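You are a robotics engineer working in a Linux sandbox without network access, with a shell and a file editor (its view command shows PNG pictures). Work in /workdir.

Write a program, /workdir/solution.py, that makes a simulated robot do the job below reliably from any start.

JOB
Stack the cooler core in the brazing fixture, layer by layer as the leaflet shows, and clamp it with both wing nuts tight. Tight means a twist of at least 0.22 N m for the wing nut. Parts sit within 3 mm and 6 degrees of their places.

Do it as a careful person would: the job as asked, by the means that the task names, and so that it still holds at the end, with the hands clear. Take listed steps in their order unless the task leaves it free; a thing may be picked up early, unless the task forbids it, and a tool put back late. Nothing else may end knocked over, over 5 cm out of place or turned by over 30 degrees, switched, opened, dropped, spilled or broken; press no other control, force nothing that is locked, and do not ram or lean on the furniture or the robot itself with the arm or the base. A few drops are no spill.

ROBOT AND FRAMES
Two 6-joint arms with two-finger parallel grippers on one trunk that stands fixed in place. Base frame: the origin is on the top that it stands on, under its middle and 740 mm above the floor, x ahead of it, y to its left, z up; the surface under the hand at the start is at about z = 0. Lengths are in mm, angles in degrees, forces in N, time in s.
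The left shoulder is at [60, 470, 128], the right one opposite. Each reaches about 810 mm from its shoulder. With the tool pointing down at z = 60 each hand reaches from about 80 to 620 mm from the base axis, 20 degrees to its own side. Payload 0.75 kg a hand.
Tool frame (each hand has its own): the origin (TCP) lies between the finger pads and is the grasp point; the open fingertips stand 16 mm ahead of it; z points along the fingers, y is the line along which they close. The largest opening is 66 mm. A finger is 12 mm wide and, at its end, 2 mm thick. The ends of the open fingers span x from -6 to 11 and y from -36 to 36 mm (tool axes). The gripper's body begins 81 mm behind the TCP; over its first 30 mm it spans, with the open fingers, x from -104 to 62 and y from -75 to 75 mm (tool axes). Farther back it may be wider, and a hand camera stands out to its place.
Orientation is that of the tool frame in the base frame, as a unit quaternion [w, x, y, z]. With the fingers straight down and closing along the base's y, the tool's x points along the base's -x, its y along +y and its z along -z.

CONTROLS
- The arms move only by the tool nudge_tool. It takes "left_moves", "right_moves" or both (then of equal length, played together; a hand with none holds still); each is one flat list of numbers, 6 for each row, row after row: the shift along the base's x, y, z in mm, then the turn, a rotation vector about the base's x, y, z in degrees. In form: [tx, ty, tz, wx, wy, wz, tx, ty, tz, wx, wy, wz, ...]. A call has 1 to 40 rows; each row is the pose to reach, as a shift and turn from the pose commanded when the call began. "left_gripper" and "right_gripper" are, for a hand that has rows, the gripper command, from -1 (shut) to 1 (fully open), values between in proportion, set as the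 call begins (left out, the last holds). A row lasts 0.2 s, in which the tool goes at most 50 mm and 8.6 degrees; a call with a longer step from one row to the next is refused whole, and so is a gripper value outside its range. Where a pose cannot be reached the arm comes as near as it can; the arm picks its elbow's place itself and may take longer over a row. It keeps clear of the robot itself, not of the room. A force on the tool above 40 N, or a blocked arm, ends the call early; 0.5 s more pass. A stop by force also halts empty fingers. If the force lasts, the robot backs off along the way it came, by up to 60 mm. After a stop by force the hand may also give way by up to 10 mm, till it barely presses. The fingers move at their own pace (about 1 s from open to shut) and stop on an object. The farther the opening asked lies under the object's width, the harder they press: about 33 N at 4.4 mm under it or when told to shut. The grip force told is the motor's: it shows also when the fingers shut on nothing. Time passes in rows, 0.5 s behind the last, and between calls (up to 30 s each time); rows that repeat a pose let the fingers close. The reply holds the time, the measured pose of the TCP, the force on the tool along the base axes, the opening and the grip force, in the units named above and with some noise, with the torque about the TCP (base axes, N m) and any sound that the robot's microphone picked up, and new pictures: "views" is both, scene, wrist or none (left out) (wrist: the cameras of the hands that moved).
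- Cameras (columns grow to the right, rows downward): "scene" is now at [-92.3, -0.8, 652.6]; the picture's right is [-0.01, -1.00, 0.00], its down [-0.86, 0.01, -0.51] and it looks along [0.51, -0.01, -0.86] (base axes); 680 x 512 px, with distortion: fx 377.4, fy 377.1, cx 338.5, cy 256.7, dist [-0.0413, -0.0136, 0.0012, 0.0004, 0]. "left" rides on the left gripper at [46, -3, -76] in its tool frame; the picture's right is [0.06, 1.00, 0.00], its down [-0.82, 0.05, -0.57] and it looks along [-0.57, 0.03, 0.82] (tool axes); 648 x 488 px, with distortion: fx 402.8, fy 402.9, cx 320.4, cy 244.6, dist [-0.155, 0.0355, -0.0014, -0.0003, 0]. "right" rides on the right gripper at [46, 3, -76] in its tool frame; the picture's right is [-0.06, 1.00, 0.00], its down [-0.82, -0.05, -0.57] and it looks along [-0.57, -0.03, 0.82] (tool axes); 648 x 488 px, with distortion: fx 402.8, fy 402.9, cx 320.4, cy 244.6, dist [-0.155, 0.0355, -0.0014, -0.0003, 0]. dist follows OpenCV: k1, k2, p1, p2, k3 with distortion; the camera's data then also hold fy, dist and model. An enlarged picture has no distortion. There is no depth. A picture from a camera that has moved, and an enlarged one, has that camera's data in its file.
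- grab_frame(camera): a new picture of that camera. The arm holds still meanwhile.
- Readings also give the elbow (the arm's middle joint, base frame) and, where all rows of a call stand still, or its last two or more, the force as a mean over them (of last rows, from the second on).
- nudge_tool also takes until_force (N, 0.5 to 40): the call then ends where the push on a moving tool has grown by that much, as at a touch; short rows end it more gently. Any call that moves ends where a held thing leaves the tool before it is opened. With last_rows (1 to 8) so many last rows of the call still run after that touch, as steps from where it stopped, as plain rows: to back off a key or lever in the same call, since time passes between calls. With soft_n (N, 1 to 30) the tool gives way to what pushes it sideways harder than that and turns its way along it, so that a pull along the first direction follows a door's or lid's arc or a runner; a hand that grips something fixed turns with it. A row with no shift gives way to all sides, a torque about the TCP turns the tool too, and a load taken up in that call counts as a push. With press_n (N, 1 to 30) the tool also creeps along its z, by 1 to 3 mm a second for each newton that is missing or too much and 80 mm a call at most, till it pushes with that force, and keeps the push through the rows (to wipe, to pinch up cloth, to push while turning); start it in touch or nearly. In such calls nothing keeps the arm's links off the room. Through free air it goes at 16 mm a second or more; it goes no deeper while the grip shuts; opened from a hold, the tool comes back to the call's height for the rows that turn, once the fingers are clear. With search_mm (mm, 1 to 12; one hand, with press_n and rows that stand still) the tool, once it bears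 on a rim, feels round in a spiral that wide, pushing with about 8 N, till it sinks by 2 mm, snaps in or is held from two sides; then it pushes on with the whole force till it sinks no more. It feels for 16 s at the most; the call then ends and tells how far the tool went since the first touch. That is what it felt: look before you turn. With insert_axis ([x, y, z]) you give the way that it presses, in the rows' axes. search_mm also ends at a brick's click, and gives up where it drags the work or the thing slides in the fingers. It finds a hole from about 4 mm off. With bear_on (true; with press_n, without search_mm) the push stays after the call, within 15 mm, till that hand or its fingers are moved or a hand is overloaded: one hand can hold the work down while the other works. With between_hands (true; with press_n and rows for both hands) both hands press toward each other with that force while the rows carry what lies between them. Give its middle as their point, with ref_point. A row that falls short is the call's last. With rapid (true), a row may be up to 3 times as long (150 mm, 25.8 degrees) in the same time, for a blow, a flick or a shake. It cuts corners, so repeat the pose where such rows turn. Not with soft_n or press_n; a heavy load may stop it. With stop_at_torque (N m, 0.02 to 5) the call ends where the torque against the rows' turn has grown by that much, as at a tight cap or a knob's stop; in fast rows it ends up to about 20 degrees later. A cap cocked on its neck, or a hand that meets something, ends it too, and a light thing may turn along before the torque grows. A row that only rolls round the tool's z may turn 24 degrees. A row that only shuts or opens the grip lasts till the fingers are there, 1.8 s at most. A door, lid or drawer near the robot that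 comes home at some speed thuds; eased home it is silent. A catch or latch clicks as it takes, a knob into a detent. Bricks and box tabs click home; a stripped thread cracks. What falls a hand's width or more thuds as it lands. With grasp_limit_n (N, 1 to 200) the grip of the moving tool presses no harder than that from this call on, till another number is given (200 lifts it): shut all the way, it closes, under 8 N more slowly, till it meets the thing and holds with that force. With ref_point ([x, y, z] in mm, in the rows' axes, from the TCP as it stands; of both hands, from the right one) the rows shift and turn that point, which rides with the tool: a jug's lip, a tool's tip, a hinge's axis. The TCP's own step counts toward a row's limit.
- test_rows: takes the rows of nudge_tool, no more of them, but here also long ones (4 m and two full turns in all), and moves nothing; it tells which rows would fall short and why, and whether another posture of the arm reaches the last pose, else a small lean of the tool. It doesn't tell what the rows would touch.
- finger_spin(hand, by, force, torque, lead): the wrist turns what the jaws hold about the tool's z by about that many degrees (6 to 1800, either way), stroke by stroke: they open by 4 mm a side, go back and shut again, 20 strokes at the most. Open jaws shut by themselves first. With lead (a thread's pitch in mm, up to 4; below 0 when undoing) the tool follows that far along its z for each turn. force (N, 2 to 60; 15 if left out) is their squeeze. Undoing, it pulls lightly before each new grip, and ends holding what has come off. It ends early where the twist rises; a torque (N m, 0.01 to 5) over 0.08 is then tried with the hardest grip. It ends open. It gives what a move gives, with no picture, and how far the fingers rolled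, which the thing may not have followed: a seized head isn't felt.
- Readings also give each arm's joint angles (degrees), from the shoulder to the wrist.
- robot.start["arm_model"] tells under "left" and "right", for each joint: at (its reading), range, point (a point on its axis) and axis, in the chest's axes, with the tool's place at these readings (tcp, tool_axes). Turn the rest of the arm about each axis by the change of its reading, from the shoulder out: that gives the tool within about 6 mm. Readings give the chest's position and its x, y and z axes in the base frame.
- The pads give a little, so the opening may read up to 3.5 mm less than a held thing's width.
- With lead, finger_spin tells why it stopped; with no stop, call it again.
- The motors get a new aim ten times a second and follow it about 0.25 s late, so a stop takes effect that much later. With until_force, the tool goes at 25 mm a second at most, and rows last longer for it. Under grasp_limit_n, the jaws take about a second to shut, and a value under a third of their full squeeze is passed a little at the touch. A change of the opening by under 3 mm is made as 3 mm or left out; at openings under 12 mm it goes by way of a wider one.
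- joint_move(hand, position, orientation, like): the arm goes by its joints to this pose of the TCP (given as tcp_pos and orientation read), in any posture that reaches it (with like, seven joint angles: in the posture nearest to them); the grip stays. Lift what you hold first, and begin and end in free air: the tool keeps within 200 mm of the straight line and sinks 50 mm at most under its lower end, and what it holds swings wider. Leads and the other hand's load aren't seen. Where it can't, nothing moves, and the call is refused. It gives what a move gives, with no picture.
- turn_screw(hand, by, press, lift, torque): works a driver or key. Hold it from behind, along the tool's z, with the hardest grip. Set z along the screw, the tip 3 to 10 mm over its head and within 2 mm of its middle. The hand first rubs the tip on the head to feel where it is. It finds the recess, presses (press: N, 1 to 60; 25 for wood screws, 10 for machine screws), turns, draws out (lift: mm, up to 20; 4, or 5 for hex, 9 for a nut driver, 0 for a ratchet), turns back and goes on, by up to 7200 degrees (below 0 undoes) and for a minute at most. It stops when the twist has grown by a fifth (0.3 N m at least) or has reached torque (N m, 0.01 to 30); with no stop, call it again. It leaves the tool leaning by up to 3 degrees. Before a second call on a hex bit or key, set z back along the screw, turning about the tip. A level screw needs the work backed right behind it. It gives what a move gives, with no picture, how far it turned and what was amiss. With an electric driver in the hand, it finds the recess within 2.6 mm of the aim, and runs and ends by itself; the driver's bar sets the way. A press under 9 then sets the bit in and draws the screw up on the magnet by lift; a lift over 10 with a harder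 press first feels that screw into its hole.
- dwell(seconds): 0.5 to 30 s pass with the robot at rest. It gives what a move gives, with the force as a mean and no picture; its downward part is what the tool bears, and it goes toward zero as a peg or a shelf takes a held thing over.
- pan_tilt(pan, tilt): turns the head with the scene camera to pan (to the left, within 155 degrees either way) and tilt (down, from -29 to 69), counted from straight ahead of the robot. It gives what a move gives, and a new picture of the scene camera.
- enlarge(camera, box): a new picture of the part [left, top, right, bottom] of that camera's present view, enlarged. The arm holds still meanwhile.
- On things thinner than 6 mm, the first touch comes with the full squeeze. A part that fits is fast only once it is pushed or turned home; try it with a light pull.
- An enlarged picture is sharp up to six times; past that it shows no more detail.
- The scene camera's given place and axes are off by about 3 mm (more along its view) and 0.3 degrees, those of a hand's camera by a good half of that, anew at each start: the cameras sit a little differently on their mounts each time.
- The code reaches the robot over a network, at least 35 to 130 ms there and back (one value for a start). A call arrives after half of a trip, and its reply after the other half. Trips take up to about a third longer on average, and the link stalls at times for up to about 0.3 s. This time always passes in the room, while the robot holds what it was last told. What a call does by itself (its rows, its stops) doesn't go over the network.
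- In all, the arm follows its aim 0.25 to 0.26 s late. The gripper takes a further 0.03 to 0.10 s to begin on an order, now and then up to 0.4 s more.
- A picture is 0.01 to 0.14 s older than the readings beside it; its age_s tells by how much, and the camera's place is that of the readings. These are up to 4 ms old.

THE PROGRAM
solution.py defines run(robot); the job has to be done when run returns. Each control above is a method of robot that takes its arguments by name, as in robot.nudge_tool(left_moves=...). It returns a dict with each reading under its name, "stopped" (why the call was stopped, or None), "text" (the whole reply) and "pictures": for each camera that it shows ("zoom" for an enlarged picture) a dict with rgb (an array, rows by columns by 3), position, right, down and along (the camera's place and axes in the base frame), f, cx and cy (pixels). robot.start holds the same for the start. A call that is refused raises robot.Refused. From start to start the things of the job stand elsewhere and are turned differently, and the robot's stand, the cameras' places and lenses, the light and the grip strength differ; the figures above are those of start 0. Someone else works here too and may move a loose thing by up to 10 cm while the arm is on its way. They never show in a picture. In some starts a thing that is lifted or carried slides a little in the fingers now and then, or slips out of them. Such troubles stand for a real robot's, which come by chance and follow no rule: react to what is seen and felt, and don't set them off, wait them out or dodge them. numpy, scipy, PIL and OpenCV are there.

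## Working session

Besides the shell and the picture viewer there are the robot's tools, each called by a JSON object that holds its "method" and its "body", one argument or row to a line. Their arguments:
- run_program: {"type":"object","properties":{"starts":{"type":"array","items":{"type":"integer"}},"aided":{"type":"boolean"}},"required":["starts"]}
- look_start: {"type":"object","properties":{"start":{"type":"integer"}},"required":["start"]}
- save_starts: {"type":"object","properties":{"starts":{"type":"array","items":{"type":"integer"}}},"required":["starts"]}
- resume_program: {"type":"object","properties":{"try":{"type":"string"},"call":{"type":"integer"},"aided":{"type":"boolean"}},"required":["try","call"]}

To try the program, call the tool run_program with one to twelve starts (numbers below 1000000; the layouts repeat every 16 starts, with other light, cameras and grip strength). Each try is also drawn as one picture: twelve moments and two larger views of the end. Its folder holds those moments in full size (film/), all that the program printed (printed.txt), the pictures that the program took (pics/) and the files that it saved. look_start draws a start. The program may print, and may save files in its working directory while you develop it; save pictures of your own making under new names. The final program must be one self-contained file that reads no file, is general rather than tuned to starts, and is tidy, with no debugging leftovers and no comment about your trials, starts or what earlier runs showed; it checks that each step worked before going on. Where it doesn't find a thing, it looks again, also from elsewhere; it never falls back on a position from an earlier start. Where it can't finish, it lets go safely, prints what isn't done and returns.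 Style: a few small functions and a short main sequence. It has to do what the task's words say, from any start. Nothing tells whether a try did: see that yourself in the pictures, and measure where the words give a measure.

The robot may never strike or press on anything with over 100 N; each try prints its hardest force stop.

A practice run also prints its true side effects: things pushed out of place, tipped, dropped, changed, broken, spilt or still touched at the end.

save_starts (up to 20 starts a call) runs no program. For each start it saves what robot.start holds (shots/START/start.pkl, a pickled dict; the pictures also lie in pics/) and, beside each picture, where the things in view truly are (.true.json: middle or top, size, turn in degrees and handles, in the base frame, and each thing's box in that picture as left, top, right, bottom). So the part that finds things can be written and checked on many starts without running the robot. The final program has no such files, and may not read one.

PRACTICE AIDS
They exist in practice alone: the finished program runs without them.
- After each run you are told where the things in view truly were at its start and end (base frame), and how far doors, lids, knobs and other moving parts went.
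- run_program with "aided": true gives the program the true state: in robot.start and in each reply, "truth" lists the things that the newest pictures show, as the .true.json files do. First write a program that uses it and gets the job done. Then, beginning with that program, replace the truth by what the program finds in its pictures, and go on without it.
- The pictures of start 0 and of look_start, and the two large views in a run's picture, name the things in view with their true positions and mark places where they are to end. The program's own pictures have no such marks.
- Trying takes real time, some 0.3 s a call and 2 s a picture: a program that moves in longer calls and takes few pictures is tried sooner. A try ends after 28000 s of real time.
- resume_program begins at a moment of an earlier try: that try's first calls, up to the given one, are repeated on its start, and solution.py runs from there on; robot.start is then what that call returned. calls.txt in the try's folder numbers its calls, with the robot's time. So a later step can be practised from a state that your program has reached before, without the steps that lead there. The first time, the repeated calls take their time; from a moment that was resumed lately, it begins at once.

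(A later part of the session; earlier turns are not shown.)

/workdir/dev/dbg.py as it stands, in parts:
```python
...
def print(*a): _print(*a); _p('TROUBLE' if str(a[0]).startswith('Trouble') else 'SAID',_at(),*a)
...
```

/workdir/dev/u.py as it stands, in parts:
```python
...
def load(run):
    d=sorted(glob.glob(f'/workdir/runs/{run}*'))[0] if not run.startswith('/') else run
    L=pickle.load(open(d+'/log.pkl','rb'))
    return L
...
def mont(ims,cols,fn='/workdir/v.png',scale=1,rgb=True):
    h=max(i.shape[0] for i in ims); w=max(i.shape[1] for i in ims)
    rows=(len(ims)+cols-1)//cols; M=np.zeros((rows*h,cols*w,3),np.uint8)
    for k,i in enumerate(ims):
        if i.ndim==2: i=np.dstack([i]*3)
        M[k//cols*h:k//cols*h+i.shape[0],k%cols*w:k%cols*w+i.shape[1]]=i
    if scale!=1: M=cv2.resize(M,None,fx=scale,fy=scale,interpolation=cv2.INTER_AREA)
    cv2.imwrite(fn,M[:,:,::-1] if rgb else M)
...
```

{"method": "run_program", "body": {
  "starts": [264,265,266,267,268,269,270,271,272,273,274,275]
}}

```text
start 264: the program ran to its end; ended at 1912 s after 906 calls; force stops 0; side effects: none; picture: runs/052_start264/film.png
truly, at the start (base frame, mm): thick side plate middle [487.0, -229.0, 15.0], turned -92.0 degrees; short bar middle [482.0, -388.0, 5.0], turned -148.0 degrees; short bar middle [434.0, -110.0, 5.0], turned 81.0 degrees; wide fin middle [315.0, 281.0, 5.0], turned -73.0 degrees; thin parting sheet middle [402.0, -226.0, 13.0], turned -92.0 degrees; long bar middle [556.0, 219.0, 5.0], turned 117.0 degrees; long bar middle [457.0, 337.0, 5.0], turned 82.0 degrees; narrow fin middle [407.0, 281.0, 5.0], turned -91.0 degrees; thin parting sheet middle [317.0, -224.0, 13.0], turned -92.0 degrees; short bar middle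 [441.0, 161.0, 5.0], turned -134.0 degrees; short bar middle [272.0, 179.0, 5.0], turned -108.0 degrees; wide fin middle [184.0, 280.0, 5.0], turned 83.0 degrees; thick side plate middle [232.0, -221.0, 15.0], turned -92.0 degrees; graphite block middle [380.0, 39.0, 5.0], turned -104.0 degrees; pressure bar middle [549.0, -18.0, 5.0], turned -122.0 degrees; wing nut middle [224.0, -364.0, 10.0], turned -129.0 degrees
truly, at the end (base frame, mm): thick side plate middle [260.0, 20.0, 52.0], turned 90.0 degrees; wide fin middle [259.0, 19.0, 45.0], turned 90.0 degrees; thin parting sheet middle [260.0, 19.0, 39.0], turned 90.0 degrees; long bar middle [238.0, 20.0, 33.0], turned -90.0 degrees; thin parting sheet middle [261.0, 19.0, 28.0], turned 90.0 degrees; short bar middle [260.0, 95.0, 22.0], turned 90.0 degrees; short bar middle [258.0, 94.0, 45.0], turned -91.0 degrees; wide fin middle [261.0, 19.0, 22.0], turned -90.0 degrees; thick side plate middle [261.0, 21.0, 14.0], turned 90.0 degrees; graphite block middle [261.0, 19.0, 60.0], turned 90.0 degrees; pressure bar middle [260.0, 19.0, 70.0], turned -90.0 degrees; wing nut middle [260.0, 105.0, 85.0], turned 10.0 degrees; wing nut middle [260.0, -65.0, 85.0], turned -113.0 degrees; short threaded boss middle [245.0, 490.0, 12.0], turned 0.0 degrees; star knob middle [320.0, 490.0, 14.0], turned 0.0 degrees; foot plate middle [245.0, 572.0, 8.0], turned -90.0 degrees
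The core is stacked and both wing nuts are tight.
calls 907 real 1565 s

start 265: the program ran to its end; ended at 1960 s after 922 calls; force stops 0; side effects: none; picture: runs/052_start265/film.png
truly, at the start (base frame, mm): thick side plate middle [502.0, -165.0, 15.0], turned -90.0 degrees; short bar middle [370.0, -323.0, 5.0], turned -151.0 degrees; short bar middle [112.0, -254.0, 5.0], turned 74.0 degrees; wide fin middle [294.0, 353.0, 5.0], turned -100.0 degrees; thin parting sheet middle [417.0, -165.0, 13.0], turned -90.0 degrees; long bar middle [531.0, 308.0, 5.0], turned 85.0 degrees; long bar middle [411.0, 198.0, 5.0], turned 179.0 degrees; narrow fin middle [407.0, 337.0, 5.0], turned -80.0 degrees; thin parting sheet middle [332.0, -165.0, 13.0], turned -90.0 degrees; short bar middle [396.0, -53.0, 5.0], turned 151.0 degrees; short bar middle [141.0, 202.0, 5.0], turned -82.0 degrees; wide fin middle [66.0, 301.0, 5.0], turned -68.0 degrees; thick side plate middle [247.0, -165.0, 15.0], turned -90.0 degrees; graphite block middle [406.0, 91.0, 5.0], turned -98.0 degrees; pressure bar middle [540.0, 60.0, 5.0], turned 72.0 degrees; wing nut middle [305.0, -392.0, 10.0], turned -2.0 degrees
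truly, at the end (base frame, mm): thick side plate middle [260.0, 69.0, 52.0], turned 90.0 degrees; wide fin middle [260.0, 68.0, 22.0], turned 90.0 degrees; thin parting sheet middle [259.0, 69.0, 39.0], turned 90.0 degrees; long bar middle [239.0, 70.0, 33.0], turned -90.0 degrees; thin parting sheet middle [260.0, 70.0, 28.0], turned 90.0 degrees; short bar middle [260.0, 144.0, 45.0], turned 90.0 degrees; short bar middle [262.0, 144.0, 22.0], turned -90.0 degrees; wide fin middle [260.0, 68.0, 45.0], turned -90.0 degrees; thick side plate middle [259.0, 69.0, 14.0], turned 90.0 degrees; graphite block middle [260.0, 69.0, 60.0], turned 90.0 degrees; pressure bar middle [260.0, 70.0, 70.0], turned -90.0 degrees; wing nut middle [260.0, 154.0, 85.0], turned -168.0 degrees; wing nut middle [260.0, -15.0, 85.0], turned 71.0 degrees; short threaded boss middle [245.0, 540.0, 12.0], turned 0.0 degrees; star knob middle [320.0, 540.0, 14.0], turned 0.0 degrees; foot plate middle [245.0, 622.0, 8.0], turned -90.0 degrees
Trouble: the pressure bar is not where it was.
The core is stacked and both wing nuts are tight.
calls 923 real 1656 s

start 266: the program ran to its end; ended at 1967 s after 955 calls; force stops 0; side effects: none; picture: runs/052_start266/film.png
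truly, at the start (base frame, mm): thick side plate middle [391.0, -152.0, 15.0], turned -92.0 degrees; short bar middle [155.0, -358.0, 5.0], turned 15.0 degrees; short bar middle [399.0, -284.0, 5.0], turned -165.0 degrees; wide fin middle [316.0, 278.0, 5.0], turned -104.0 degrees; thin parting sheet middle [306.0, -149.0, 13.0], turned -92.0 degrees; long bar middle [541.0, 395.0, 5.0], turned -69.0 degrees; long bar middle [457.0, 334.0, 5.0], turned -99.0 degrees; narrow fin middle [400.0, 299.0, 5.0], turned -87.0 degrees; thin parting sheet middle [221.0, -145.0, 13.0], turned -92.0 degrees; short bar middle [122.0, 61.0, 5.0], turned -168.0 degrees; short bar middle [335.0, 51.0, 5.0], turned 172.0 degrees; wide fin middle [116.0, 239.0, 5.0], turned 90.0 degrees; thick side plate middle [136.0, -142.0, 15.0], turned -92.0 degrees; graphite block middle [468.0, 72.0, 5.0], turned -98.0 degrees; pressure bar middle [573.0, 118.0, 5.0], turned -107.0 degrees; wing nut middle [474.0, -243.0, 10.0], turned 26.0 degrees
truly, at the end (base frame, mm): thick side plate middle [260.0, 70.0, 52.0], turned 90.0 degrees; short bar middle [259.0, 144.0, 44.0], turned -90.0 degrees; wide fin middle [260.0, 69.0, 45.0], turned 90.0 degrees; thin parting sheet middle [260.0, 71.0, 39.0], turned 90.0 degrees; long bar middle [238.0, 70.0, 33.0], turned 90.0 degrees; long bar middle [283.0, 70.0, 33.0], turned 90.0 degrees; thin parting sheet middle [259.0, 70.0, 27.0], turned 90.0 degrees; short bar middle [260.0, 144.0, 22.0], turned -90.0 degrees; wide fin middle [260.0, 69.0, 22.0], turned -90.0 degrees; thick side plate middle [261.0, 71.0, 14.0], turned 90.0 degrees; graphite block middle [260.0, 71.0, 59.0], turned 90.0 degrees; pressure bar middle [260.0, 70.0, 69.0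], turned -90.0 degrees; wing nut middle [260.0, 155.0, 84.0], turned 90.0 degrees; wing nut middle [260.0, -15.0, 85.0], turned -99.0 degrees; short threaded boss middle [245.0, 540.0, 12.0], turned 0.0 degrees; star knob middle [320.0, 540.0, 14.0], turned 0.0 degrees
The core is stacked and both wing nuts are tight.
calls 956 real 1604 s

start 267: the program ran to its end; ended at 1984 s after 960 calls; force stops 0; side effects: none; picture: runs/052_start267/film.png
truly, at the start (base frame, mm): thick side plate middle [354.0, -220.0, 15.0], turned -86.0 degrees; short bar middle [359.0, -371.0, 5.0], turned 180.0 degrees; short bar middle [559.0, -326.0, 5.0], turned -86.0 degrees; wide fin middle [285.0, 252.0, 5.0], turned -87.0 degrees; thin parting sheet middle [269.0, -225.0, 13.0], turned -86.0 degrees; long bar middle [562.0, 333.0, 5.0], turned 157.0 degrees; long bar middle [538.0, 132.0, 5.0], turned 113.0 degrees; narrow fin middle [374.0, 231.0, 5.0], turned -94.0 degrees; thin parting sheet middle [184.0, -231.0, 13.0], turned -86.0 degrees; short bar middle [200.0, 191.0, 5.0], turned 147.0 degrees; short bar middle [300.0, -7.0, 5.0], turned 144.0 degrees; wide fin middle [56.0, 289.0, 5.0], turned 174.0 degrees; thick side plate middle [99.0, -237.0, 15.0], turned -86.0 degrees; graphite block middle [373.0, 20.0, 5.0], turned -90.0 degrees; pressure bar middle [444.0, 94.0, 5.0], turned -83.0 degrees; wing nut middle [193.0, -382.0, 10.0], turned 163.0 degrees
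truly, at the end (base frame, mm): thick side plate middle [210.0, 20.0, 52.0], turned 90.0 degrees; short bar middle [210.0, 95.0, 45.0], turned 90.0 degrees; wide fin middle [211.0, 19.0, 22.0], turned 90.0 degrees; thin parting sheet middle [211.0, 20.0, 39.0], turned 90.0 degrees; long bar middle [233.0, 20.0, 33.0], turned 90.0 degrees; long bar middle [188.0, 21.0, 33.0], turned -90.0 degrees; narrow fin middle [211.0, 21.0, 33.0], turned 90.0 degrees; thin parting sheet middle [210.0, 21.0, 28.0], turned 90.0 degrees; short bar middle [210.0, 95.0, 22.0], turned -90.0 degrees; wide fin middle [211.0, 19.0, 45.0], turned 90.0 degrees; thick side plate middle [210.0, 19.0, 14.0], turned 90.0 degrees; graphite block middle [210.0, 20.0, 60.0], turned 90.0 degrees; pressure bar middle [210.0, 20.0, 70.0], turned 90.0 degrees; wing nut middle [210.0, 105.0, 85.0], turned 67.0 degrees; wing nut middle [210.0, -65.0, 85.0], turned -106.0 degrees; star knob middle [270.0, 490.0, 14.0], turned 0.0 degrees
The core is stacked and both wing nuts are tight.
calls 961 real 1641 s

start 268: the program ran to its end; ended at 2020 s after 981 calls; force stops 0; side effects: none; picture: runs/052_start268/film.png
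truly, at the start (base frame, mm): thick side plate middle [491.0, -172.0, 15.0], turned -91.0 degrees; short bar middle [175.0, -158.0, 5.0], turned -7.0 degrees; short bar middle [126.0, 37.0, 5.0], turned 29.0 degrees; wide fin middle [318.0, 317.0, 5.0], turned 86.0 degrees; thin parting sheet middle [406.0, -170.0, 13.0], turned -91.0 degrees; long bar middle [509.0, 402.0, 5.0], turned 130.0 degrees; long bar middle [450.0, 218.0, 5.0], turned -85.0 degrees; narrow fin middle [397.0, 250.0, 5.0], turned -89.0 degrees; thin parting sheet middle [321.0, -168.0, 13.0], turned -91.0 degrees; short bar middle [570.0, 261.0, 5.0], turned -158.0 degrees; short bar middle [538.0, 133.0, 5.0], turned -120.0 degrees; wide fin middle [135.0, 275.0, 5.0], turned 80.0 degrees; thick side plate middle [236.0, -165.0, 15.0], turned -91.0 degrees; graphite block middle [463.0, 28.0, 5.0], turned 89.0 degrees; pressure bar middle [586.0, -17.0, 5.0], turned 102.0 degrees; wing nut middle [320.0, -303.0, 10.0], turned 37.0 degrees
truly, at the end (base frame, mm): thick side plate middle [260.0, 71.0, 52.0], turned 90.0 degrees; short bar middle [260.0, 144.0, 21.0], turned -90.0 degrees; wide fin middle [261.0, 69.0, 21.0], turned 90.0 degrees; thin parting sheet middle [260.0, 71.0, 39.0], turned 90.0 degrees; long bar middle [238.0, 69.0, 33.0], turned -90.0 degrees; long bar middle [283.0, 70.0, 33.0], turned 90.0 degrees; thin parting sheet middle [260.0, 71.0, 27.0], turned 90.0 degrees; short bar middle [261.0, 145.0, 44.0], turned -90.0 degrees; wide fin middle [261.0, 69.0, 44.0], turned -90.0 degrees; thick side plate middle [261.0, 71.0, 14.0], turned 90.0 degrees; graphite block middle [260.0, 69.0, 59.0], turned -90.0 degrees; pressure bar middle [260.0, 71.0, 69.0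], turned -90.0 degrees; wing nut middle [260.0, 155.0, 84.0], turned 81.0 degrees; wing nut middle [260.0, -15.0, 84.0], turned -91.0 degrees; short threaded boss middle [245.0, 540.0, 12.0], turned 0.0 degrees; star knob middle [320.0, 540.0, 14.0], turned 0.0 degrees
Trouble: the wide fin is not where it was.
The core is stacked and both wing nuts are tight.
calls 982 real 1765 s

start 269: the program ran to its end; ended at 1522 s after 863 calls; force stops 0; side effects: none; picture: runs/052_start269/film.png
truly, at the start (base frame, mm): thick side plate middle [491.0, -207.0, 15.0], turned -84.0 degrees; short bar middle [556.0, -165.0, 5.0], turned -180.0 degrees; short bar middle [47.0, -151.0, 5.0], turned 20.0 degrees; wide fin middle [351.0, 287.0, 5.0], turned -80.0 degrees; thin parting sheet middle [406.0, -217.0, 13.0], turned -84.0 degrees; long bar middle [501.0, -38.0, 5.0], turned 42.0 degrees; long bar middle [163.0, 214.0, 5.0], turned 0.0 degrees; narrow fin middle [458.0, 313.0, 5.0], turned 89.0 degrees; thin parting sheet middle [322.0, -226.0, 13.0], turned -84.0 degrees; short bar middle [183.0, 115.0, 5.0], turned 9.0 degrees; short bar middle [220.0, 261.0, 5.0], turned 103.0 degrees; wide fin middle [150.0, 351.0, 5.0], turned 4.0 degrees; thick side plate middle [237.0, -236.0, 15.0], turned -84.0 degrees; graphite block middle [375.0, -15.0, 5.0], turned -85.0 degrees; pressure bar middle [434.0, 174.0, 5.0], turned 177.0 degrees; wing nut middle [374.0, -386.0, 10.0], turned -146.0 degrees
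truly, at the end (base frame, mm): thick side plate middle [491.0, -207.0, 15.0], turned -84.0 degrees; short bar middle [556.0, -165.0, 5.0], turned -180.0 degrees; short bar middle [261.0, -5.0, 45.0], turned 90.0 degrees; wide fin middle [260.0, 69.0, 22.0], turned 90.0 degrees; thin parting sheet middle [260.0, 71.0, 39.0], turned 90.0 degrees; long bar middle [240.0, 69.0, 33.0], turned 90.0 degrees; long bar middle [283.0, 71.0, 33.0], turned -90.0 degrees; thin parting sheet middle [261.0, 71.0, 28.0], turned 90.0 degrees; wide fin middle [78.0, 361.0, 5.0], turned 6.0 degrees; thick side plate middle [260.0, 70.0, 15.0], turned 90.0 degrees; graphite block middle [375.0, -15.0, 5.0], turned -85.0 degrees; pressure bar middle [434.0, 174.0, 5.0], turned 177.0 degrees; wing nut middle [374.0, -386.0, 10.0], turned -146.0 degrees; wing nut middle [456.0, -356.0, 10.0], turned -82.0 degrees; short threaded boss middle [245.0, 540.0, 12.0], turned 0.0 degrees; star knob middle [320.0, 540.0, 14.0], turned 0.0 degrees
Trouble: the wide fin is not where it was.
Trouble: no wide fin is to be seen.
Trouble: no wide fin is to be seen.
Trouble: no wide fin is to be seen.
Trouble: no wide fin is to be seen.
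Trouble: no wide fin is to be seen.
Trouble: no wide fin is to be seen.
Trouble: no wide fin is to be seen.
Trouble: no wide fin is to be seen.
Giving up. Not done: lay a wide fin in layer 6; lay a short bar in layer 6; lay a thick plate in layer 7; lay a graphite block in layer 8; lay a pressure bar in layer 9; put the right wing nut on; put the left wing nut on; run the right wing nut down; tighten the left wing nut; tighten the right wing nut; check the left wing nut again.
calls 864 real 1371 s

start 270: the program ran to its end; ended at 2136 s after 1024 calls; force stops 0; side effects: none; picture: runs/052_start270/film.png
truly, at the start (base frame, mm): thick side plate middle [396.0, -228.0, 15.0], turned -93.0 degrees; short bar middle [328.0, -391.0, 5.0], turned -34.0 degrees; short bar middle [483.0, -202.0, 5.0], turned 57.0 degrees; wide fin middle [332.0, 305.0, 5.0], turned -90.0 degrees; thin parting sheet middle [311.0, -223.0, 13.0], turned -93.0 degrees; long bar middle [573.0, 386.0, 5.0], turned -137.0 degrees; long bar middle [547.0, 96.0, 5.0], turned 101.0 degrees; narrow fin middle [415.0, 333.0, 5.0], turned -78.0 degrees; thin parting sheet middle [226.0, -219.0, 13.0], turned -93.0 degrees; short bar middle [352.0, 175.0, 5.0], turned -111.0 degrees; short bar middle [431.0, 143.0, 5.0], turned -81.0 degrees; wide fin middle [197.0, 330.0, 5.0], turned -2.0 degrees; thick side plate middle [141.0, -214.0, 15.0], turned -93.0 degrees; graphite block middle [388.0, 31.0, 5.0], turned 89.0 degrees; pressure bar middle [494.0, 82.0, 5.0], turned -88.0 degrees; wing nut middle [467.0, -306.0, 10.0], turned -64.0 degrees
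truly, at the end (base frame, mm): thick side plate middle [260.0, 69.0, 52.0], turned 90.0 degrees; short bar middle [259.0, 145.0, 45.0], turned -90.0 degrees; wide fin middle [261.0, 68.0, 22.0], turned 90.0 degrees; thin parting sheet middle [260.0, 70.0, 39.0], turned 90.0 degrees; long bar middle [237.0, 70.0, 33.0], turned -90.0 degrees; thin parting sheet middle [259.0, 70.0, 28.0], turned 90.0 degrees; short bar middle [260.0, 145.0, 22.0], turned -90.0 degrees; wide fin middle [261.0, 68.0, 45.0], turned -90.0 degrees; thick side plate middle [260.0, 69.0, 14.0], turned 90.0 degrees; graphite block middle [259.0, 70.0, 60.0], turned -90.0 degrees; pressure bar middle [261.0, 70.0, 70.0], turned -90.0 degrees; wing nut middle [260.0, -15.0, 85.0], turned -115.0 degrees; wing nut middle [260.0, 154.0, 85.0], turned 11.0 degrees; short threaded boss middle [245.0, 540.0, 12.0], turned 0.0 degrees; star knob middle [320.0, 540.0, 14.0], turned 0.0 degrees; foot plate middle [245.0, 622.0, 8.0], turned -90.0 degrees
Trouble: the long bar is not where it was.
The core is stacked and both wing nuts are tight.
calls 1025 real 1830 s

start 271: the program ran to its end; ended at 2179 s after 1067 calls; force stops 0; side effects: none; picture: runs/052_start271/film.png
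truly, at the start (base frame, mm): thick side plate middle [519.0, -190.0, 15.0], turned -94.0 degrees; short bar middle [361.0, -51.0, 5.0], turned 115.0 degrees; short bar middle [281.0, -290.0, 5.0], turned 108.0 degrees; wide fin middle [315.0, 344.0, 5.0], turned -82.0 degrees; thin parting sheet middle [434.0, -184.0, 13.0], turned -94.0 degrees; long bar middle [571.0, 311.0, 5.0], turned -79.0 degrees; long bar middle [505.0, 340.0, 5.0], turned 83.0 degrees; narrow fin middle [415.0, 262.0, 5.0], turned -88.0 degrees; thin parting sheet middle [349.0, -179.0, 13.0], turned -94.0 degrees; short bar middle [502.0, -13.0, 5.0], turned -110.0 degrees; short bar middle [429.0, -60.0, 5.0], turned 58.0 degrees; wide fin middle [128.0, 288.0, 5.0], turned 70.0 degrees; thick side plate middle [264.0, -173.0, 15.0], turned -94.0 degrees; graphite block middle [423.0, 62.0, 5.0], turned -91.0 degrees; pressure bar middle [587.0, 100.0, 5.0], turned -96.0 degrees; wing nut middle [479.0, -307.0, 10.0], turned 94.0 degrees
truly, at the end (base frame, mm): thick side plate middle [261.0, 71.0, 52.0], turned -90.0 degrees; short bar middle [261.0, 144.0, 22.0], turned 90.0 degrees; wide fin middle [259.0, 70.0, 45.0], turned 90.0 degrees; thin parting sheet middle [259.0, 71.0, 39.0], turned 90.0 degrees; long bar middle [238.0, 70.0, 33.0], turned 90.0 degrees; thin parting sheet middle [260.0, 71.0, 28.0], turned 90.0 degrees; short bar middle [260.0, 145.0, 45.0], turned -90.0 degrees; wide fin middle [261.0, 69.0, 22.0], turned -90.0 degrees; thick side plate middle [261.0, 71.0, 14.0], turned 90.0 degrees; graphite block middle [260.0, 70.0, 60.0], turned 90.0 degrees; pressure bar middle [259.0, 70.0, 70.0], turned -90.0 degrees; wing nut middle [260.0, 155.0, 85.0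], turned -164.0 degrees; wing nut middle [260.0, -14.0, 85.0], turned 69.0 degrees; short threaded boss middle [245.0, 540.0, 12.0], turned 0.0 degrees; star knob middle [320.0, 540.0, 14.0], turned 0.0 degrees; foot plate middle [245.0, 622.0, 8.0], turned -90.0 degrees
Trouble: the long bar slipped out of the left hand.
Trouble: the right hand met something 8 mm too early.
Trouble: the pressure bar slipped out of the left hand.
The core is stacked and both wing nuts are tight.
calls 1068 real 1790 s

start 272: the program ran to its end; ended at 2004 s after 963 calls; force stops 0; side effects: none; picture: runs/052_start272/film.png
truly, at the start (base frame, mm): thick side plate middle [502.0, -165.0, 15.0], turned -90.0 degrees; short bar middle [570.0, -140.0, 5.0], turned 46.0 degrees; short bar middle [128.0, -176.0, 5.0], turned -37.0 degrees; wide fin middle [321.0, 310.0, 5.0], turned -93.0 degrees; thin parting sheet middle [417.0, -165.0, 13.0], turned -90.0 degrees; long bar middle [513.0, 241.0, 5.0], turned -87.0 degrees; long bar middle [474.0, 468.0, 5.0], turned 2.0 degrees; narrow fin middle [423.0, 344.0, 5.0], turned -109.0 degrees; thin parting sheet middle [332.0, -165.0, 13.0], turned -90.0 degrees; short bar middle [260.0, 240.0, 5.0], turned 16.0 degrees; short bar middle [414.0, 182.0, 5.0], turned -53.0 degrees; wide fin middle [119.0, 282.0, 5.0], turned -96.0 degrees; thick side plate middle [247.0, -165.0, 15.0], turned -90.0 degrees; graphite block middle [404.0, 48.0, 5.0], turned -90.0 degrees; pressure bar middle [499.0, 44.0, 5.0], turned -80.0 degrees; wing nut middle [387.0, -440.0, 10.0], turned 47.0 degrees
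truly, at the end (base frame, mm): thick side plate middle [260.0, 70.0, 52.0], turned 90.0 degrees; short bar middle [259.0, 145.0, 45.0], turned -90.0 degrees; wide fin middle [261.0, 70.0, 45.0], turned 90.0 degrees; thin parting sheet middle [260.0, 70.0, 39.0], turned 90.0 degrees; long bar middle [238.0, 69.0, 33.0], turned 90.0 degrees; thin parting sheet middle [260.0, 71.0, 28.0], turned 90.0 degrees; short bar middle [259.0, 146.0, 22.0], turned 90.0 degrees; wide fin middle [261.0, 69.0, 22.0], turned 90.0 degrees; thick side plate middle [259.0, 70.0, 14.0], turned 90.0 degrees; graphite block middle [259.0, 70.0, 60.0], turned 90.0 degrees; pressure bar middle [259.0, 70.0, 70.0], turned 90.0 degrees; wing nut middle [260.0, 155.0, 85.0], turned -169.0 degrees; wing nut middle [260.0, -15.0, 85.0], turned 18.0 degrees; short threaded boss middle [245.0, 540.0, 12.0], turned 0.0 degrees; star knob middle [320.0, 540.0, 14.0], turned 0.0 degrees; foot plate middle [245.0, 622.0, 8.0], turned -90.0 degrees
The core is stacked and both wing nuts are tight.
calls 964 real 1656 s

start 273: the program ran to its end; ended at 2073 s after 980 calls; force stops 0; side effects: none; picture: runs/052_start273/film.png
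truly, at the start (base frame, mm): thick side plate middle [452.0, -215.0, 15.0], turned -90.0 degrees; short bar middle [378.0, -417.0, 5.0], turned 61.0 degrees; short bar middle [297.0, -396.0, 5.0], turned -128.0 degrees; wide fin middle [288.0, 302.0, 5.0], turned -83.0 degrees; thin parting sheet middle [367.0, -215.0, 13.0], turned -90.0 degrees; long bar middle [519.0, 333.0, 5.0], turned -152.0 degrees; long bar middle [438.0, 163.0, 5.0], turned -90.0 degrees; narrow fin middle [378.0, 288.0, 5.0], turned -94.0 degrees; thin parting sheet middle [282.0, -215.0, 13.0], turned -90.0 degrees; short bar middle [477.0, -94.0, 5.0], turned 65.0 degrees; short bar middle [400.0, -62.0, 5.0], turned 101.0 degrees; wide fin middle [145.0, 271.0, 5.0], turned -171.0 degrees; thick side plate middle [197.0, -215.0, 15.0], turned -90.0 degrees; graphite block middle [359.0, 52.0, 5.0], turned -80.0 degrees; pressure bar middle [505.0, 88.0, 5.0], turned 110.0 degrees; wing nut middle [431.0, -340.0, 10.0], turned 50.0 degrees
truly, at the end (base frame, mm): thick side plate middle [210.0, 19.0, 52.0], turned 90.0 degrees; short bar middle [211.0, 95.0, 45.0], turned 90.0 degrees; wide fin middle [210.0, 19.0, 22.0], turned 90.0 degrees; thin parting sheet middle [210.0, 20.0, 39.0], turned 90.0 degrees; long bar middle [189.0, 20.0, 33.0], turned 90.0 degrees; thin parting sheet middle [210.0, 20.0, 28.0], turned 90.0 degrees; short bar middle [210.0, 95.0, 22.0], turned 90.0 degrees; wide fin middle [210.0, 19.0, 45.0], turned 90.0 degrees; thick side plate middle [210.0, 19.0, 14.0], turned 90.0 degrees; graphite block middle [210.0, 20.0, 60.0], turned 89.0 degrees; pressure bar middle [210.0, 20.0, 70.0], turned -90.0 degrees; wing nut middle [210.0, -65.0, 85.0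], turned -114.0 degrees; wing nut middle [210.0, 104.0, 85.0], turned 8.0 degrees; star knob middle [270.0, 490.0, 14.0], turned 0.0 degrees; short threaded boss middle [195.0, 490.0, 12.0], turned 0.0 degrees; foot plate middle [195.0, 572.0, 8.0], turned -90.0 degrees
Trouble: the short bar is not where it was.
The core is stacked and both wing nuts are tight.
calls 981 real 1710 s

start 274: the program ran to its end; ended at 2044 s after 995 calls; force stops 0; side effects: none; picture: runs/052_start274/film.png
truly, at the start (base frame, mm): thick side plate middle [504.0, -233.0, 15.0], turned -85.0 degrees; short bar middle [78.0, -349.0, 5.0], turned -14.0 degrees; short bar middle [286.0, -401.0, 5.0], turned 139.0 degrees; wide fin middle [323.0, 276.0, 5.0], turned 95.0 degrees; thin parting sheet middle [420.0, -241.0, 13.0], turned -85.0 degrees; long bar middle [592.0, 223.0, 5.0], turned -108.0 degrees; long bar middle [181.0, 284.0, 5.0], turned -125.0 degrees; narrow fin middle [440.0, 222.0, 5.0], turned -87.0 degrees; thin parting sheet middle [335.0, -249.0, 13.0], turned -85.0 degrees; short bar middle [339.0, 13.0, 5.0], turned 19.0 degrees; short bar middle [555.0, 58.0, 5.0], turned 111.0 degrees; wide fin middle [93.0, 117.0, 5.0], turned 9.0 degrees; thick side plate middle [250.0, -256.0, 15.0], turned -85.0 degrees; graphite block middle [436.0, -19.0, 5.0], turned -62.0 degrees; pressure bar middle [111.0, -77.0, 5.0], turned 91.0 degrees; wing nut middle [454.0, -361.0, 10.0], turned -150.0 degrees
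truly, at the end (base frame, mm): thick side plate middle [260.0, -29.0, 14.0], turned 90.0 degrees; wide fin middle [260.0, -31.0, 44.0], turned -90.0 degrees; thin parting sheet middle [260.0, -29.0, 27.0], turned 90.0 degrees; long bar middle [238.0, -29.0, 33.0], turned -90.0 degrees; long bar middle [282.0, -31.0, 33.0], turned -91.0 degrees; thin parting sheet middle [260.0, -29.0, 39.0], turned 90.0 degrees; short bar middle [261.0, 46.0, 21.0], turned -90.0 degrees; short bar middle [261.0, 46.0, 44.0], turned 90.0 degrees; wide fin middle [259.0, -31.0, 21.0], turned -90.0 degrees; thick side plate middle [259.0, -30.0, 52.0], turned 90.0 degrees; graphite block middle [260.0, -30.0, 59.0], turned -90.0 degrees; pressure bar middle [259.0, -30.0, 69.0], turned -90.0 degrees; wing nut middle [260.0, -114.0, 84.0], turned -93.0 degrees; wing nut middle [260.0, 55.0, 84.0], turned 84.0 degrees; foot plate middle [245.0, 522.0, 8.0], turned -90.0 degrees; short threaded boss middle [245.0, 440.0, 12.0], turned 0.0 degrees
Trouble: the short bar is not where it was.
The core is stacked and both wing nuts are tight.
calls 996 real 1823 s

start 275: the program ran to its end; ended at 1950 s after 941 calls; force stops 0; side effects: none; picture: runs/052_start275/film.png
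truly, at the start (base frame, mm): thick side plate middle [535.0, -147.0, 15.0], turned -82.0 degrees; short bar middle [478.0, -330.0, 5.0], turned -129.0 degrees; short bar middle [281.0, -352.0, 5.0], turned -155.0 degrees; wide fin middle [423.0, 132.0, 5.0], turned -98.0 degrees; thin parting sheet middle [451.0, -159.0, 13.0], turned -82.0 degrees; long bar middle [493.0, 300.0, 5.0], turned 95.0 degrees; long bar middle [460.0, 305.0, 5.0], turned -90.0 degrees; narrow fin middle [352.0, 362.0, 5.0], turned 35.0 degrees; thin parting sheet middle [367.0, -172.0, 13.0], turned -82.0 degrees; short bar middle [183.0, -302.0, 5.0], turned -87.0 degrees; short bar middle [381.0, -21.0, 5.0], turned -84.0 degrees; wide fin middle [106.0, 304.0, 5.0], turned 134.0 degrees; thick side plate middle [283.0, -185.0, 15.0], turned -82.0 degrees; graphite block middle [555.0, 159.0, 5.0], turned 88.0 degrees; pressure bar middle [496.0, 70.0, 5.0], turned -90.0 degrees; wing nut middle [361.0, -308.0, 10.0], turned -4.0 degrees
truly, at the end (base frame, mm): thick side plate middle [260.0, 70.0, 52.0], turned -90.0 degrees; short bar middle [259.0, 146.0, 45.0], turned 90.0 degrees; wide fin middle [260.0, 69.0, 22.0], turned 90.0 degrees; thin parting sheet middle [260.0, 71.0, 39.0], turned 90.0 degrees; long bar middle [238.0, 70.0, 33.0], turned 90.0 degrees; thin parting sheet middle [260.0, 70.0, 28.0], turned 90.0 degrees; short bar middle [261.0, 146.0, 22.0], turned -90.0 degrees; wide fin middle [260.0, 70.0, 45.0], turned 89.0 degrees; thick side plate middle [260.0, 70.0, 14.0], turned 90.0 degrees; graphite block middle [260.0, 71.0, 60.0], turned 90.0 degrees; pressure bar middle [260.0, 71.0, 70.0], turned -90.0 degrees; wing nut middle [260.0, -14.0,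 85.0], turned -162.0 degrees; wing nut middle [260.0, 155.0, 85.0], turned -166.0 degrees; short threaded boss middle [245.0, 540.0, 12.0], turned 0.0 degrees; star knob middle [320.0, 540.0, 14.0], turned 0.0 degrees; foot plate middle [245.0, 622.0, 8.0], turned -90.0 degrees
The core is stacked and both wing nuts are tight.
calls 942 real 1667 s
```

```bash
cd /workdir; grep -a -n -B6 -A12 "wide fin is not where" runs/052_start269/trace.txt | cut -c1-170; cat src/40_survey.py | sed -n 1,142p; sed -n 184,228p src/40_survey.py
```

```text
221-  fit 93 @468 stack_part/head short bar q 1.00/60 s 0.99 x [-0.2  0.6  0.1 -0.1 -0.  -0. ]
222-== wide fin @468 t841
223- take left wide fin [154.7 351.8   0. ] yaw 4 hold [40.   0.   2.4] lean 10 cost 9.5  to [ 220. -100.    0.] @550 t845
224-  fit 94 @552 take_bearings q 0.96/40 s 0.78 x [ 0.2  0.   0.2  0.   0.1 -0. ]
225-  lower z32 [ 0.2 -0.5  0.1  0.   0.1  0. ] @553
226-  fin 95 @554 look_at/hand wide fin False [0. 0. 0. 0. 0. 0.]
227:TROUBLE @554 t865 Trouble: the wide fin is not where it was.
228-survey @567 t875 missing ['wide fin']
229-== wide fin @597 t956
230-TROUBLE @597 t956 Trouble: no wide fin is to be seen.
231-survey @605 t956 missing ['wide fin']
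232-== wide fin @635 t1038
233-TROUBLE @635 t1038 Trouble: no wide fin is to be seen.
234-survey @643 t1038 missing ['wide fin']
235-== wide fin @673 t1118
236-TROUBLE @673 t1118 Trouble: no wide fin is to be seen.
237-survey @681 t1118 missing ['wide fin']
238-== wide fin @711 t1199
239-TROUBLE @711 t1199 Trouble: no wide fin is to be seen.

# ---------------------------------------------------------------- the table as the head camera sees it

MAP_CORNER, MAP_SIZE, MAP_HEIGHT = np.array([-80, -600]), (800, 1240), 5.0
WANTED = {'fixture': 1, 'graphite block': 1, 'thick plate': 2, 'thin sheet': 2, 'wide fin': 2, 'pressure bar': 1,
          'narrow fin': 1, 'long bar': 2, 'short bar': 4, 'wing nut': 2}
SMALL = {'short bar', 'wing nut'}
ROBOT = [(0, 0, [(25, 50), (700, 30)]), *[(60, y, [(10, 108), (75, 70), (250, 58)]) for y in (-470, 470)]]


def cells(points):
    """Indices into a map, which has one cell to the square mm."""
    indices = np.clip(points[..., :2] - MAP_CORNER + 0.5, 0, np.subtract(MAP_SIZE, 1)).astype(int)
    return indices[..., 0], indices[..., 1]


def paint(image, points, value, corner=MAP_CORNER):
    hull = cv2.convexHull(((points[:, 1::-1] - corner[::-1]) * 16).round().astype(np.int32))
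    cv2.fillConvexPoly(image, hull, value, cv2.LINE_8, 4)


class TopView:
    """A camera's pictures laid flat on the table, with where they differ from its bare top."""

    def __init__(self, views):
        self.views, self.eye = views, views[0].pose[:3, 3]
        layers = np.array([self.laid_flat(view) for view in views])
        best = np.take_along_axis(layers, layers[..., 3:].argmax(0)[None], 0)[0]
        seen, self.light = best[..., 3] > 0, best[..., :3].mean(2)
        tint = cv2.GaussianBlur(best[..., :3] / (3 * self.light[..., None] + 3), (0, 0), 0.7)
        bare = np.median(tint[seen], axis=0)
        for _ in range(2):
            plain = seen & (np.abs(tint - bare).sum(2) < 0.05)
            bare = self.smooth(tint * plain[..., None]) / self.smooth(plain)[..., None]
        self.filled = np.where(seen, np.clip((np.abs(tint - bare).sum(2) - 0.035) / 0.04, 0, 1), 1).astype(np.float32)
        self.redder = (tint - bare) @ (1, 0, -1)
        self.light /= self.smooth(self.light * plain) / self.smooth(plain)
        wide = cv2.distanceTransform((self.filled > 0.3).astype(np.uint8), cv2.DIST_L2, 5) > 66
        bulky = cv2.distanceTransform(1 - wide.astype(np.uint8), cv2.DIST_L2, 5) < 70
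        self.filled[bulky] *= 0.4
        self.unknown = self.filled.copy()

    @staticmethod
    def laid_flat(view):
        """A view's colours at each place of the map, and how far inside the picture the place lies."""
        places = np.dstack([*np.indices(MAP_SIZE), np.zeros(MAP_SIZE)]) + (*MAP_CORNER, MAP_HEIGHT)
        pixels = view.pixels(apply(inverse(view.pose), places))
        return np.dstack([view.colours(pixels), np.float32(view.margin(pixels) * view.sees(pixels))])

    @staticmethod
    def smooth(image):
        small = cv2.resize(image.astype(np.float32), None, fx=0.05, fy=0.05, interpolation=cv2.INTER_AREA)
        return cv2.resize(cv2.GaussianBlur(small, (0, 0), 3), MAP_SIZE[::-1]) + 1e-6

    def silhouette(self, kind, pose):
        """A thing's image in the map: the window that it lies in, and the masks of all of it and of its top."""
        def image(points):
            rays = apply(pose, points) - self.eye
            return self.eye + rays * (MAP_HEIGHT - self.eye[2]) / rays[:, 2:]
        points = image(SHAPES[kind].points)
        low, high = np.array(cells(points.min(0) - 10)), np.array(cells(points.max(0) + 10)) + 1
        whole, top = np.zeros((2, *(high - low)), np.uint8)
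        for body in SHAPES[kind].bodies:
            paint(whole, image(body), 1, MAP_CORNER + low)
            paint(top, image(body[body[:, 2] > 0.4 * body[:, 2].max()]), 1, MAP_CORNER + low)
        return np.s_[low[0]:high[0], low[1]:high[1]], whole, top

    def likeness(self, kind, pose, filled=None):
        """Near 1 where a thing of that kind fills its image and has bare table round it."""
        window, whole, top = self.silhouette(kind, pose)
        filled = (self.unknown if filled is None else filled)[window]
        inside = min(cv2.mean(filled, part)[0] for part in (top, top & grown(1 - top, 4)))
        return inside - cv2.mean(filled, grown(whole, 6) - grown(whole, 1))[0]

    def merit(self, kind, pose):
        """The likeness, less fines for a wrong tone: all is greyer than the table, graphite darker, plates lighter."""
        window, _, top = self.silhouette(kind, pose)
        lighter, redder = np.median(self.light[window][top > 0]) - 0.95, np.median(self.redder[window][top > 0])
        wrong = lighter if kind == 'graphite block' else -lighter if kind in ON_RACK else 0
        return self.likeness(kind, pose) - np.clip(wrong, 0, 0.3) - np.clip(10 * redder, 0, 0.5)

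    def explain(self, thing):
        window, whole, _ = self.silhouette(thing.kind, thing.pose)
        self.unknown[window][grown(whole, 3) > 0] = 0

    def proposals(self, kind):
        """The places (x, y, yaw) where a box of that kind's size fits best."""
        length, width = np.array(SIZES[kind][:2]) // 4 * 2 + 1
        small = cv2.resize(self.unknown, None, fx=0.5, fy=0.5, interpolation=cv2.INTER_AREA)
        found, rise = [], (RACK_TOP * (kind in ON_RACK) + SIZES[kind][2] / 2 - MAP_HEIGHT) / self.eye[2]
        for yaw in range(0, 180, 5):
            turn = cv2.getRotationMatrix2D(np.divide(small.shape[::-1], 2), -yaw, 1)
            turn[:, 2] += 370 - np.divide(small.shape[::-1], 2)
            turned = cv2.warpAffine(small, turn, (740, 740), borderValue=1)
            box, near, far = (cv2.boxFilter(turned, -1, (int(width + rim), int(length + rim)), normalize=False)
                              for rim in (0, 2, 10))
            merit = box / (length * width) - (far - near) / (8 * (length + width + 12))
            for i, j in np.argwhere((merit > 0.3) & (merit == cv2.dilate(merit, np.ones((9, 9))))):
                place = 2 * (cv2.invertAffineTransform(turn) @ (j, i, 1))[::-1] + MAP_CORNER + 0.5
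                found.append((merit[i, j], *(place + (self.eye[:2] - place) * rise), yaw))
        best = []
        for _, *place in sorted(found, reverse=True):
            inside = np.abs(place[:2] - MAP_CORNER - np.divide(MAP_SIZE, 2)) < np.divide(MAP_SIZE, 2) - 30
            if len(best) < 20 and inside.all() and all(np.hypot(*np.subtract(place, other)[:2]) > 25 for other in best):
                best.append(place)
        return best

    def settle(self, kind, place):
        """The pose near a place at which a thing of that kind fits its image best."""
        def pose(x):
            return flat(x[0], x[1], RACK_TOP * (kind in ON_RACK), x[2])

        def unlike(x):
            return -self.likeness(kind, pose(x), self.filled)
        if kind == 'wing nut':
            place = min((np.add(place, (*shift, turn)) for shift in product((-6, 0, 6), repeat=2)
                         for turn in range(0, 180, 20)), key=unlike)
        simplex = np.vstack([np.zeros(3), np.diag([4, 4, 300 / max(SIZES[kind])])]) + place
        options = {'initial_simplex': simplex, 'xatol': 0.3, 'fatol': 0.01}
        return pose(minimize(unlike, place, method='Nelder-Mead', options=options).x)

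    def tallest_unknown(self):
        """For each place, how tall something unexplained may stand there and still fit the picture."""
        there = cv2.morphologyEx((self.unknown > 0.3).astype(np.uint8), cv2.MORPH_OPEN, np.ones((7, 7)))
        solid, heights = there, there * np.float32(15)
        for height in range(15, 200, 10):
            scale = (self.eye[2] - MAP_HEIGHT) / (self.eye[2] - height)
            stretch = np.c_[np.eye(2) * scale, (self.eye[:2] - MAP_CORNER)[::-1] * (1 - scale)]
            solid = solid & cv2.warpAffine(there, stretch, MAP_SIZE[::-1], borderValue=1,
                                           flags=cv2.INTER_NEAREST | cv2.WARP_INVERSE_MAP)
            heights += solid * np.float32(10)
        heights[:45 - MAP_CORNER[0]] = 0
        for x, y, rings in ROBOT:
            paint(heights, circle(x, y, 0, rings[0][1] + 15), 0)
        return heights


def missing(things):
    """The kinds of which there are too few, each as often as it lacks."""
    return [kind for kind, count in WANTED.items() for _ in range(count - sum(t.kind == kind for t in things))]


class Head:
    """The scene camera. It keeps one aim, so that all its pictures share one error."""

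    TILES = [(left, top, left + 240, top + 181) for top in (108, 282) for left in (10, 220, 430)]

    def __init__(self, robot):
        self.robot, self.correction = robot, np.eye(4)
        self.whole = View(robot.pan_tilt(pan=0, tilt=58)['pictures']['scene'])

    def enlarged(self, box):
        view = View(self.robot.enlarge(camera='scene', box=[int(edge) for edge in box])['pictures']['zoom'])
        view.pose = self.correction @ view.pose
        return view

    def picture(self):
        view = View(self.robot.grab_frame(camera='scene')['pictures']['scene'])
        view.pose = self.correction @ view.pose
        return view

    def tiles(self):
        return [self.enlarged(box) for box in self.TILES]

    def close_up(self, points):
        pixels = self.whole.pixels(apply(inverse(self.correction @ self.whole.pose), points))
        half = self.whole.size * max((np.ptp(pixels, axis=0) / self.whole.size).max() + 0.02, 1 / 6) / 2
        middle = np.clip((pixels.min(0) + pixels.max(0)) / 2, half, self.whole.size - half)
        return self.enlarged([*(middle - half), *(middle + half)])

    def level(self, views, things):
        """Corrects the camera's height and lean, and the views', so that the big things have their known sizes."""
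        things = [thing for thing in things if 'fin' not in thing.kind and thing.size[0] > 100]
        eye = views[0].pose[:3, 3]

        def poses(x):
            error = frame(eye) @ frame((0, 0, x[0]), (x[1], x[2], 0)) @ frame(-eye)
            places = []
            for thing, (dx, dy, dz, turn) in zip(things, x[3:].reshape(-1, 4)):
                seen, ray = apply(error, thing.pose[:3, 3]), error[:3, :3] @ (thing.pose[:3, 3] - eye)
                middle = seen + ray * (thing.pose[2, 3] + dz - seen[2]) / ray[2]
                places.append(flat(*(middle + (dx, dy, 0)), yaw_of(thing.pose) + turn))
            return inverse(error), places
        prior = spread(6, 0.4, 0.4, *[(2, 2, 3 if thing.kind in ON_RACK else 0.1, 2) for thing in things])
        self.correction = inverse(poses(Fit(head_shots(views, things, poses), prior).x)[0])
        for view in views:
            view.pose = self.correction @ view.pose
```

```bash
cd /workdir/dev; ls ../runs/052_start269/pics | wc -l; cat > e56.py <<'E'
from e53 import *
L=load('052_start269'); print([(k,L[k][0],L[k][1].get('camera')) for k in range(554,598) if 'pictures' in L[k][2] and L[k][2]['pictures']])
def im(k):
    p=list(L[k][2]['pictures'].values())[0]; i=pic(p)['rgb']; return cv2.resize(np.clip(255*(i/255)**.7,0,255).astype(np.uint8),(540,406))
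ks=[k for k in range(554,598) if L[k][2].get('pictures')]
mont([im(k) for k in (554,ks[1],ks[6],ks[9],ks[10],ks[13])],3,scale=.85)
E
python3 e56.py
```

```text
454
[(554, 'grab_frame', 'left'), (560, 'grab_frame', 'scene'), (561, 'enlarge', 'scene'), (562, 'enlarge', 'scene'), (563, 'enlarge', 'scene'), (564, 'enlarge', 'scene'), (565, 'enlarge', 'scene'), (566, 'enlarge', 'scene'), (567, 'enlarge', 'scene'), (569, 'grab_frame', 'left'), (571, 'grab_frame', 'left'), (574, 'grab_frame', 'left'), (578, 'grab_frame', 'left'), (584, 'grab_frame', 'right'), (586, 'grab_frame', 'right'), (589, 'grab_frame', 'right'), (593, 'grab_frame', 'right')]
```

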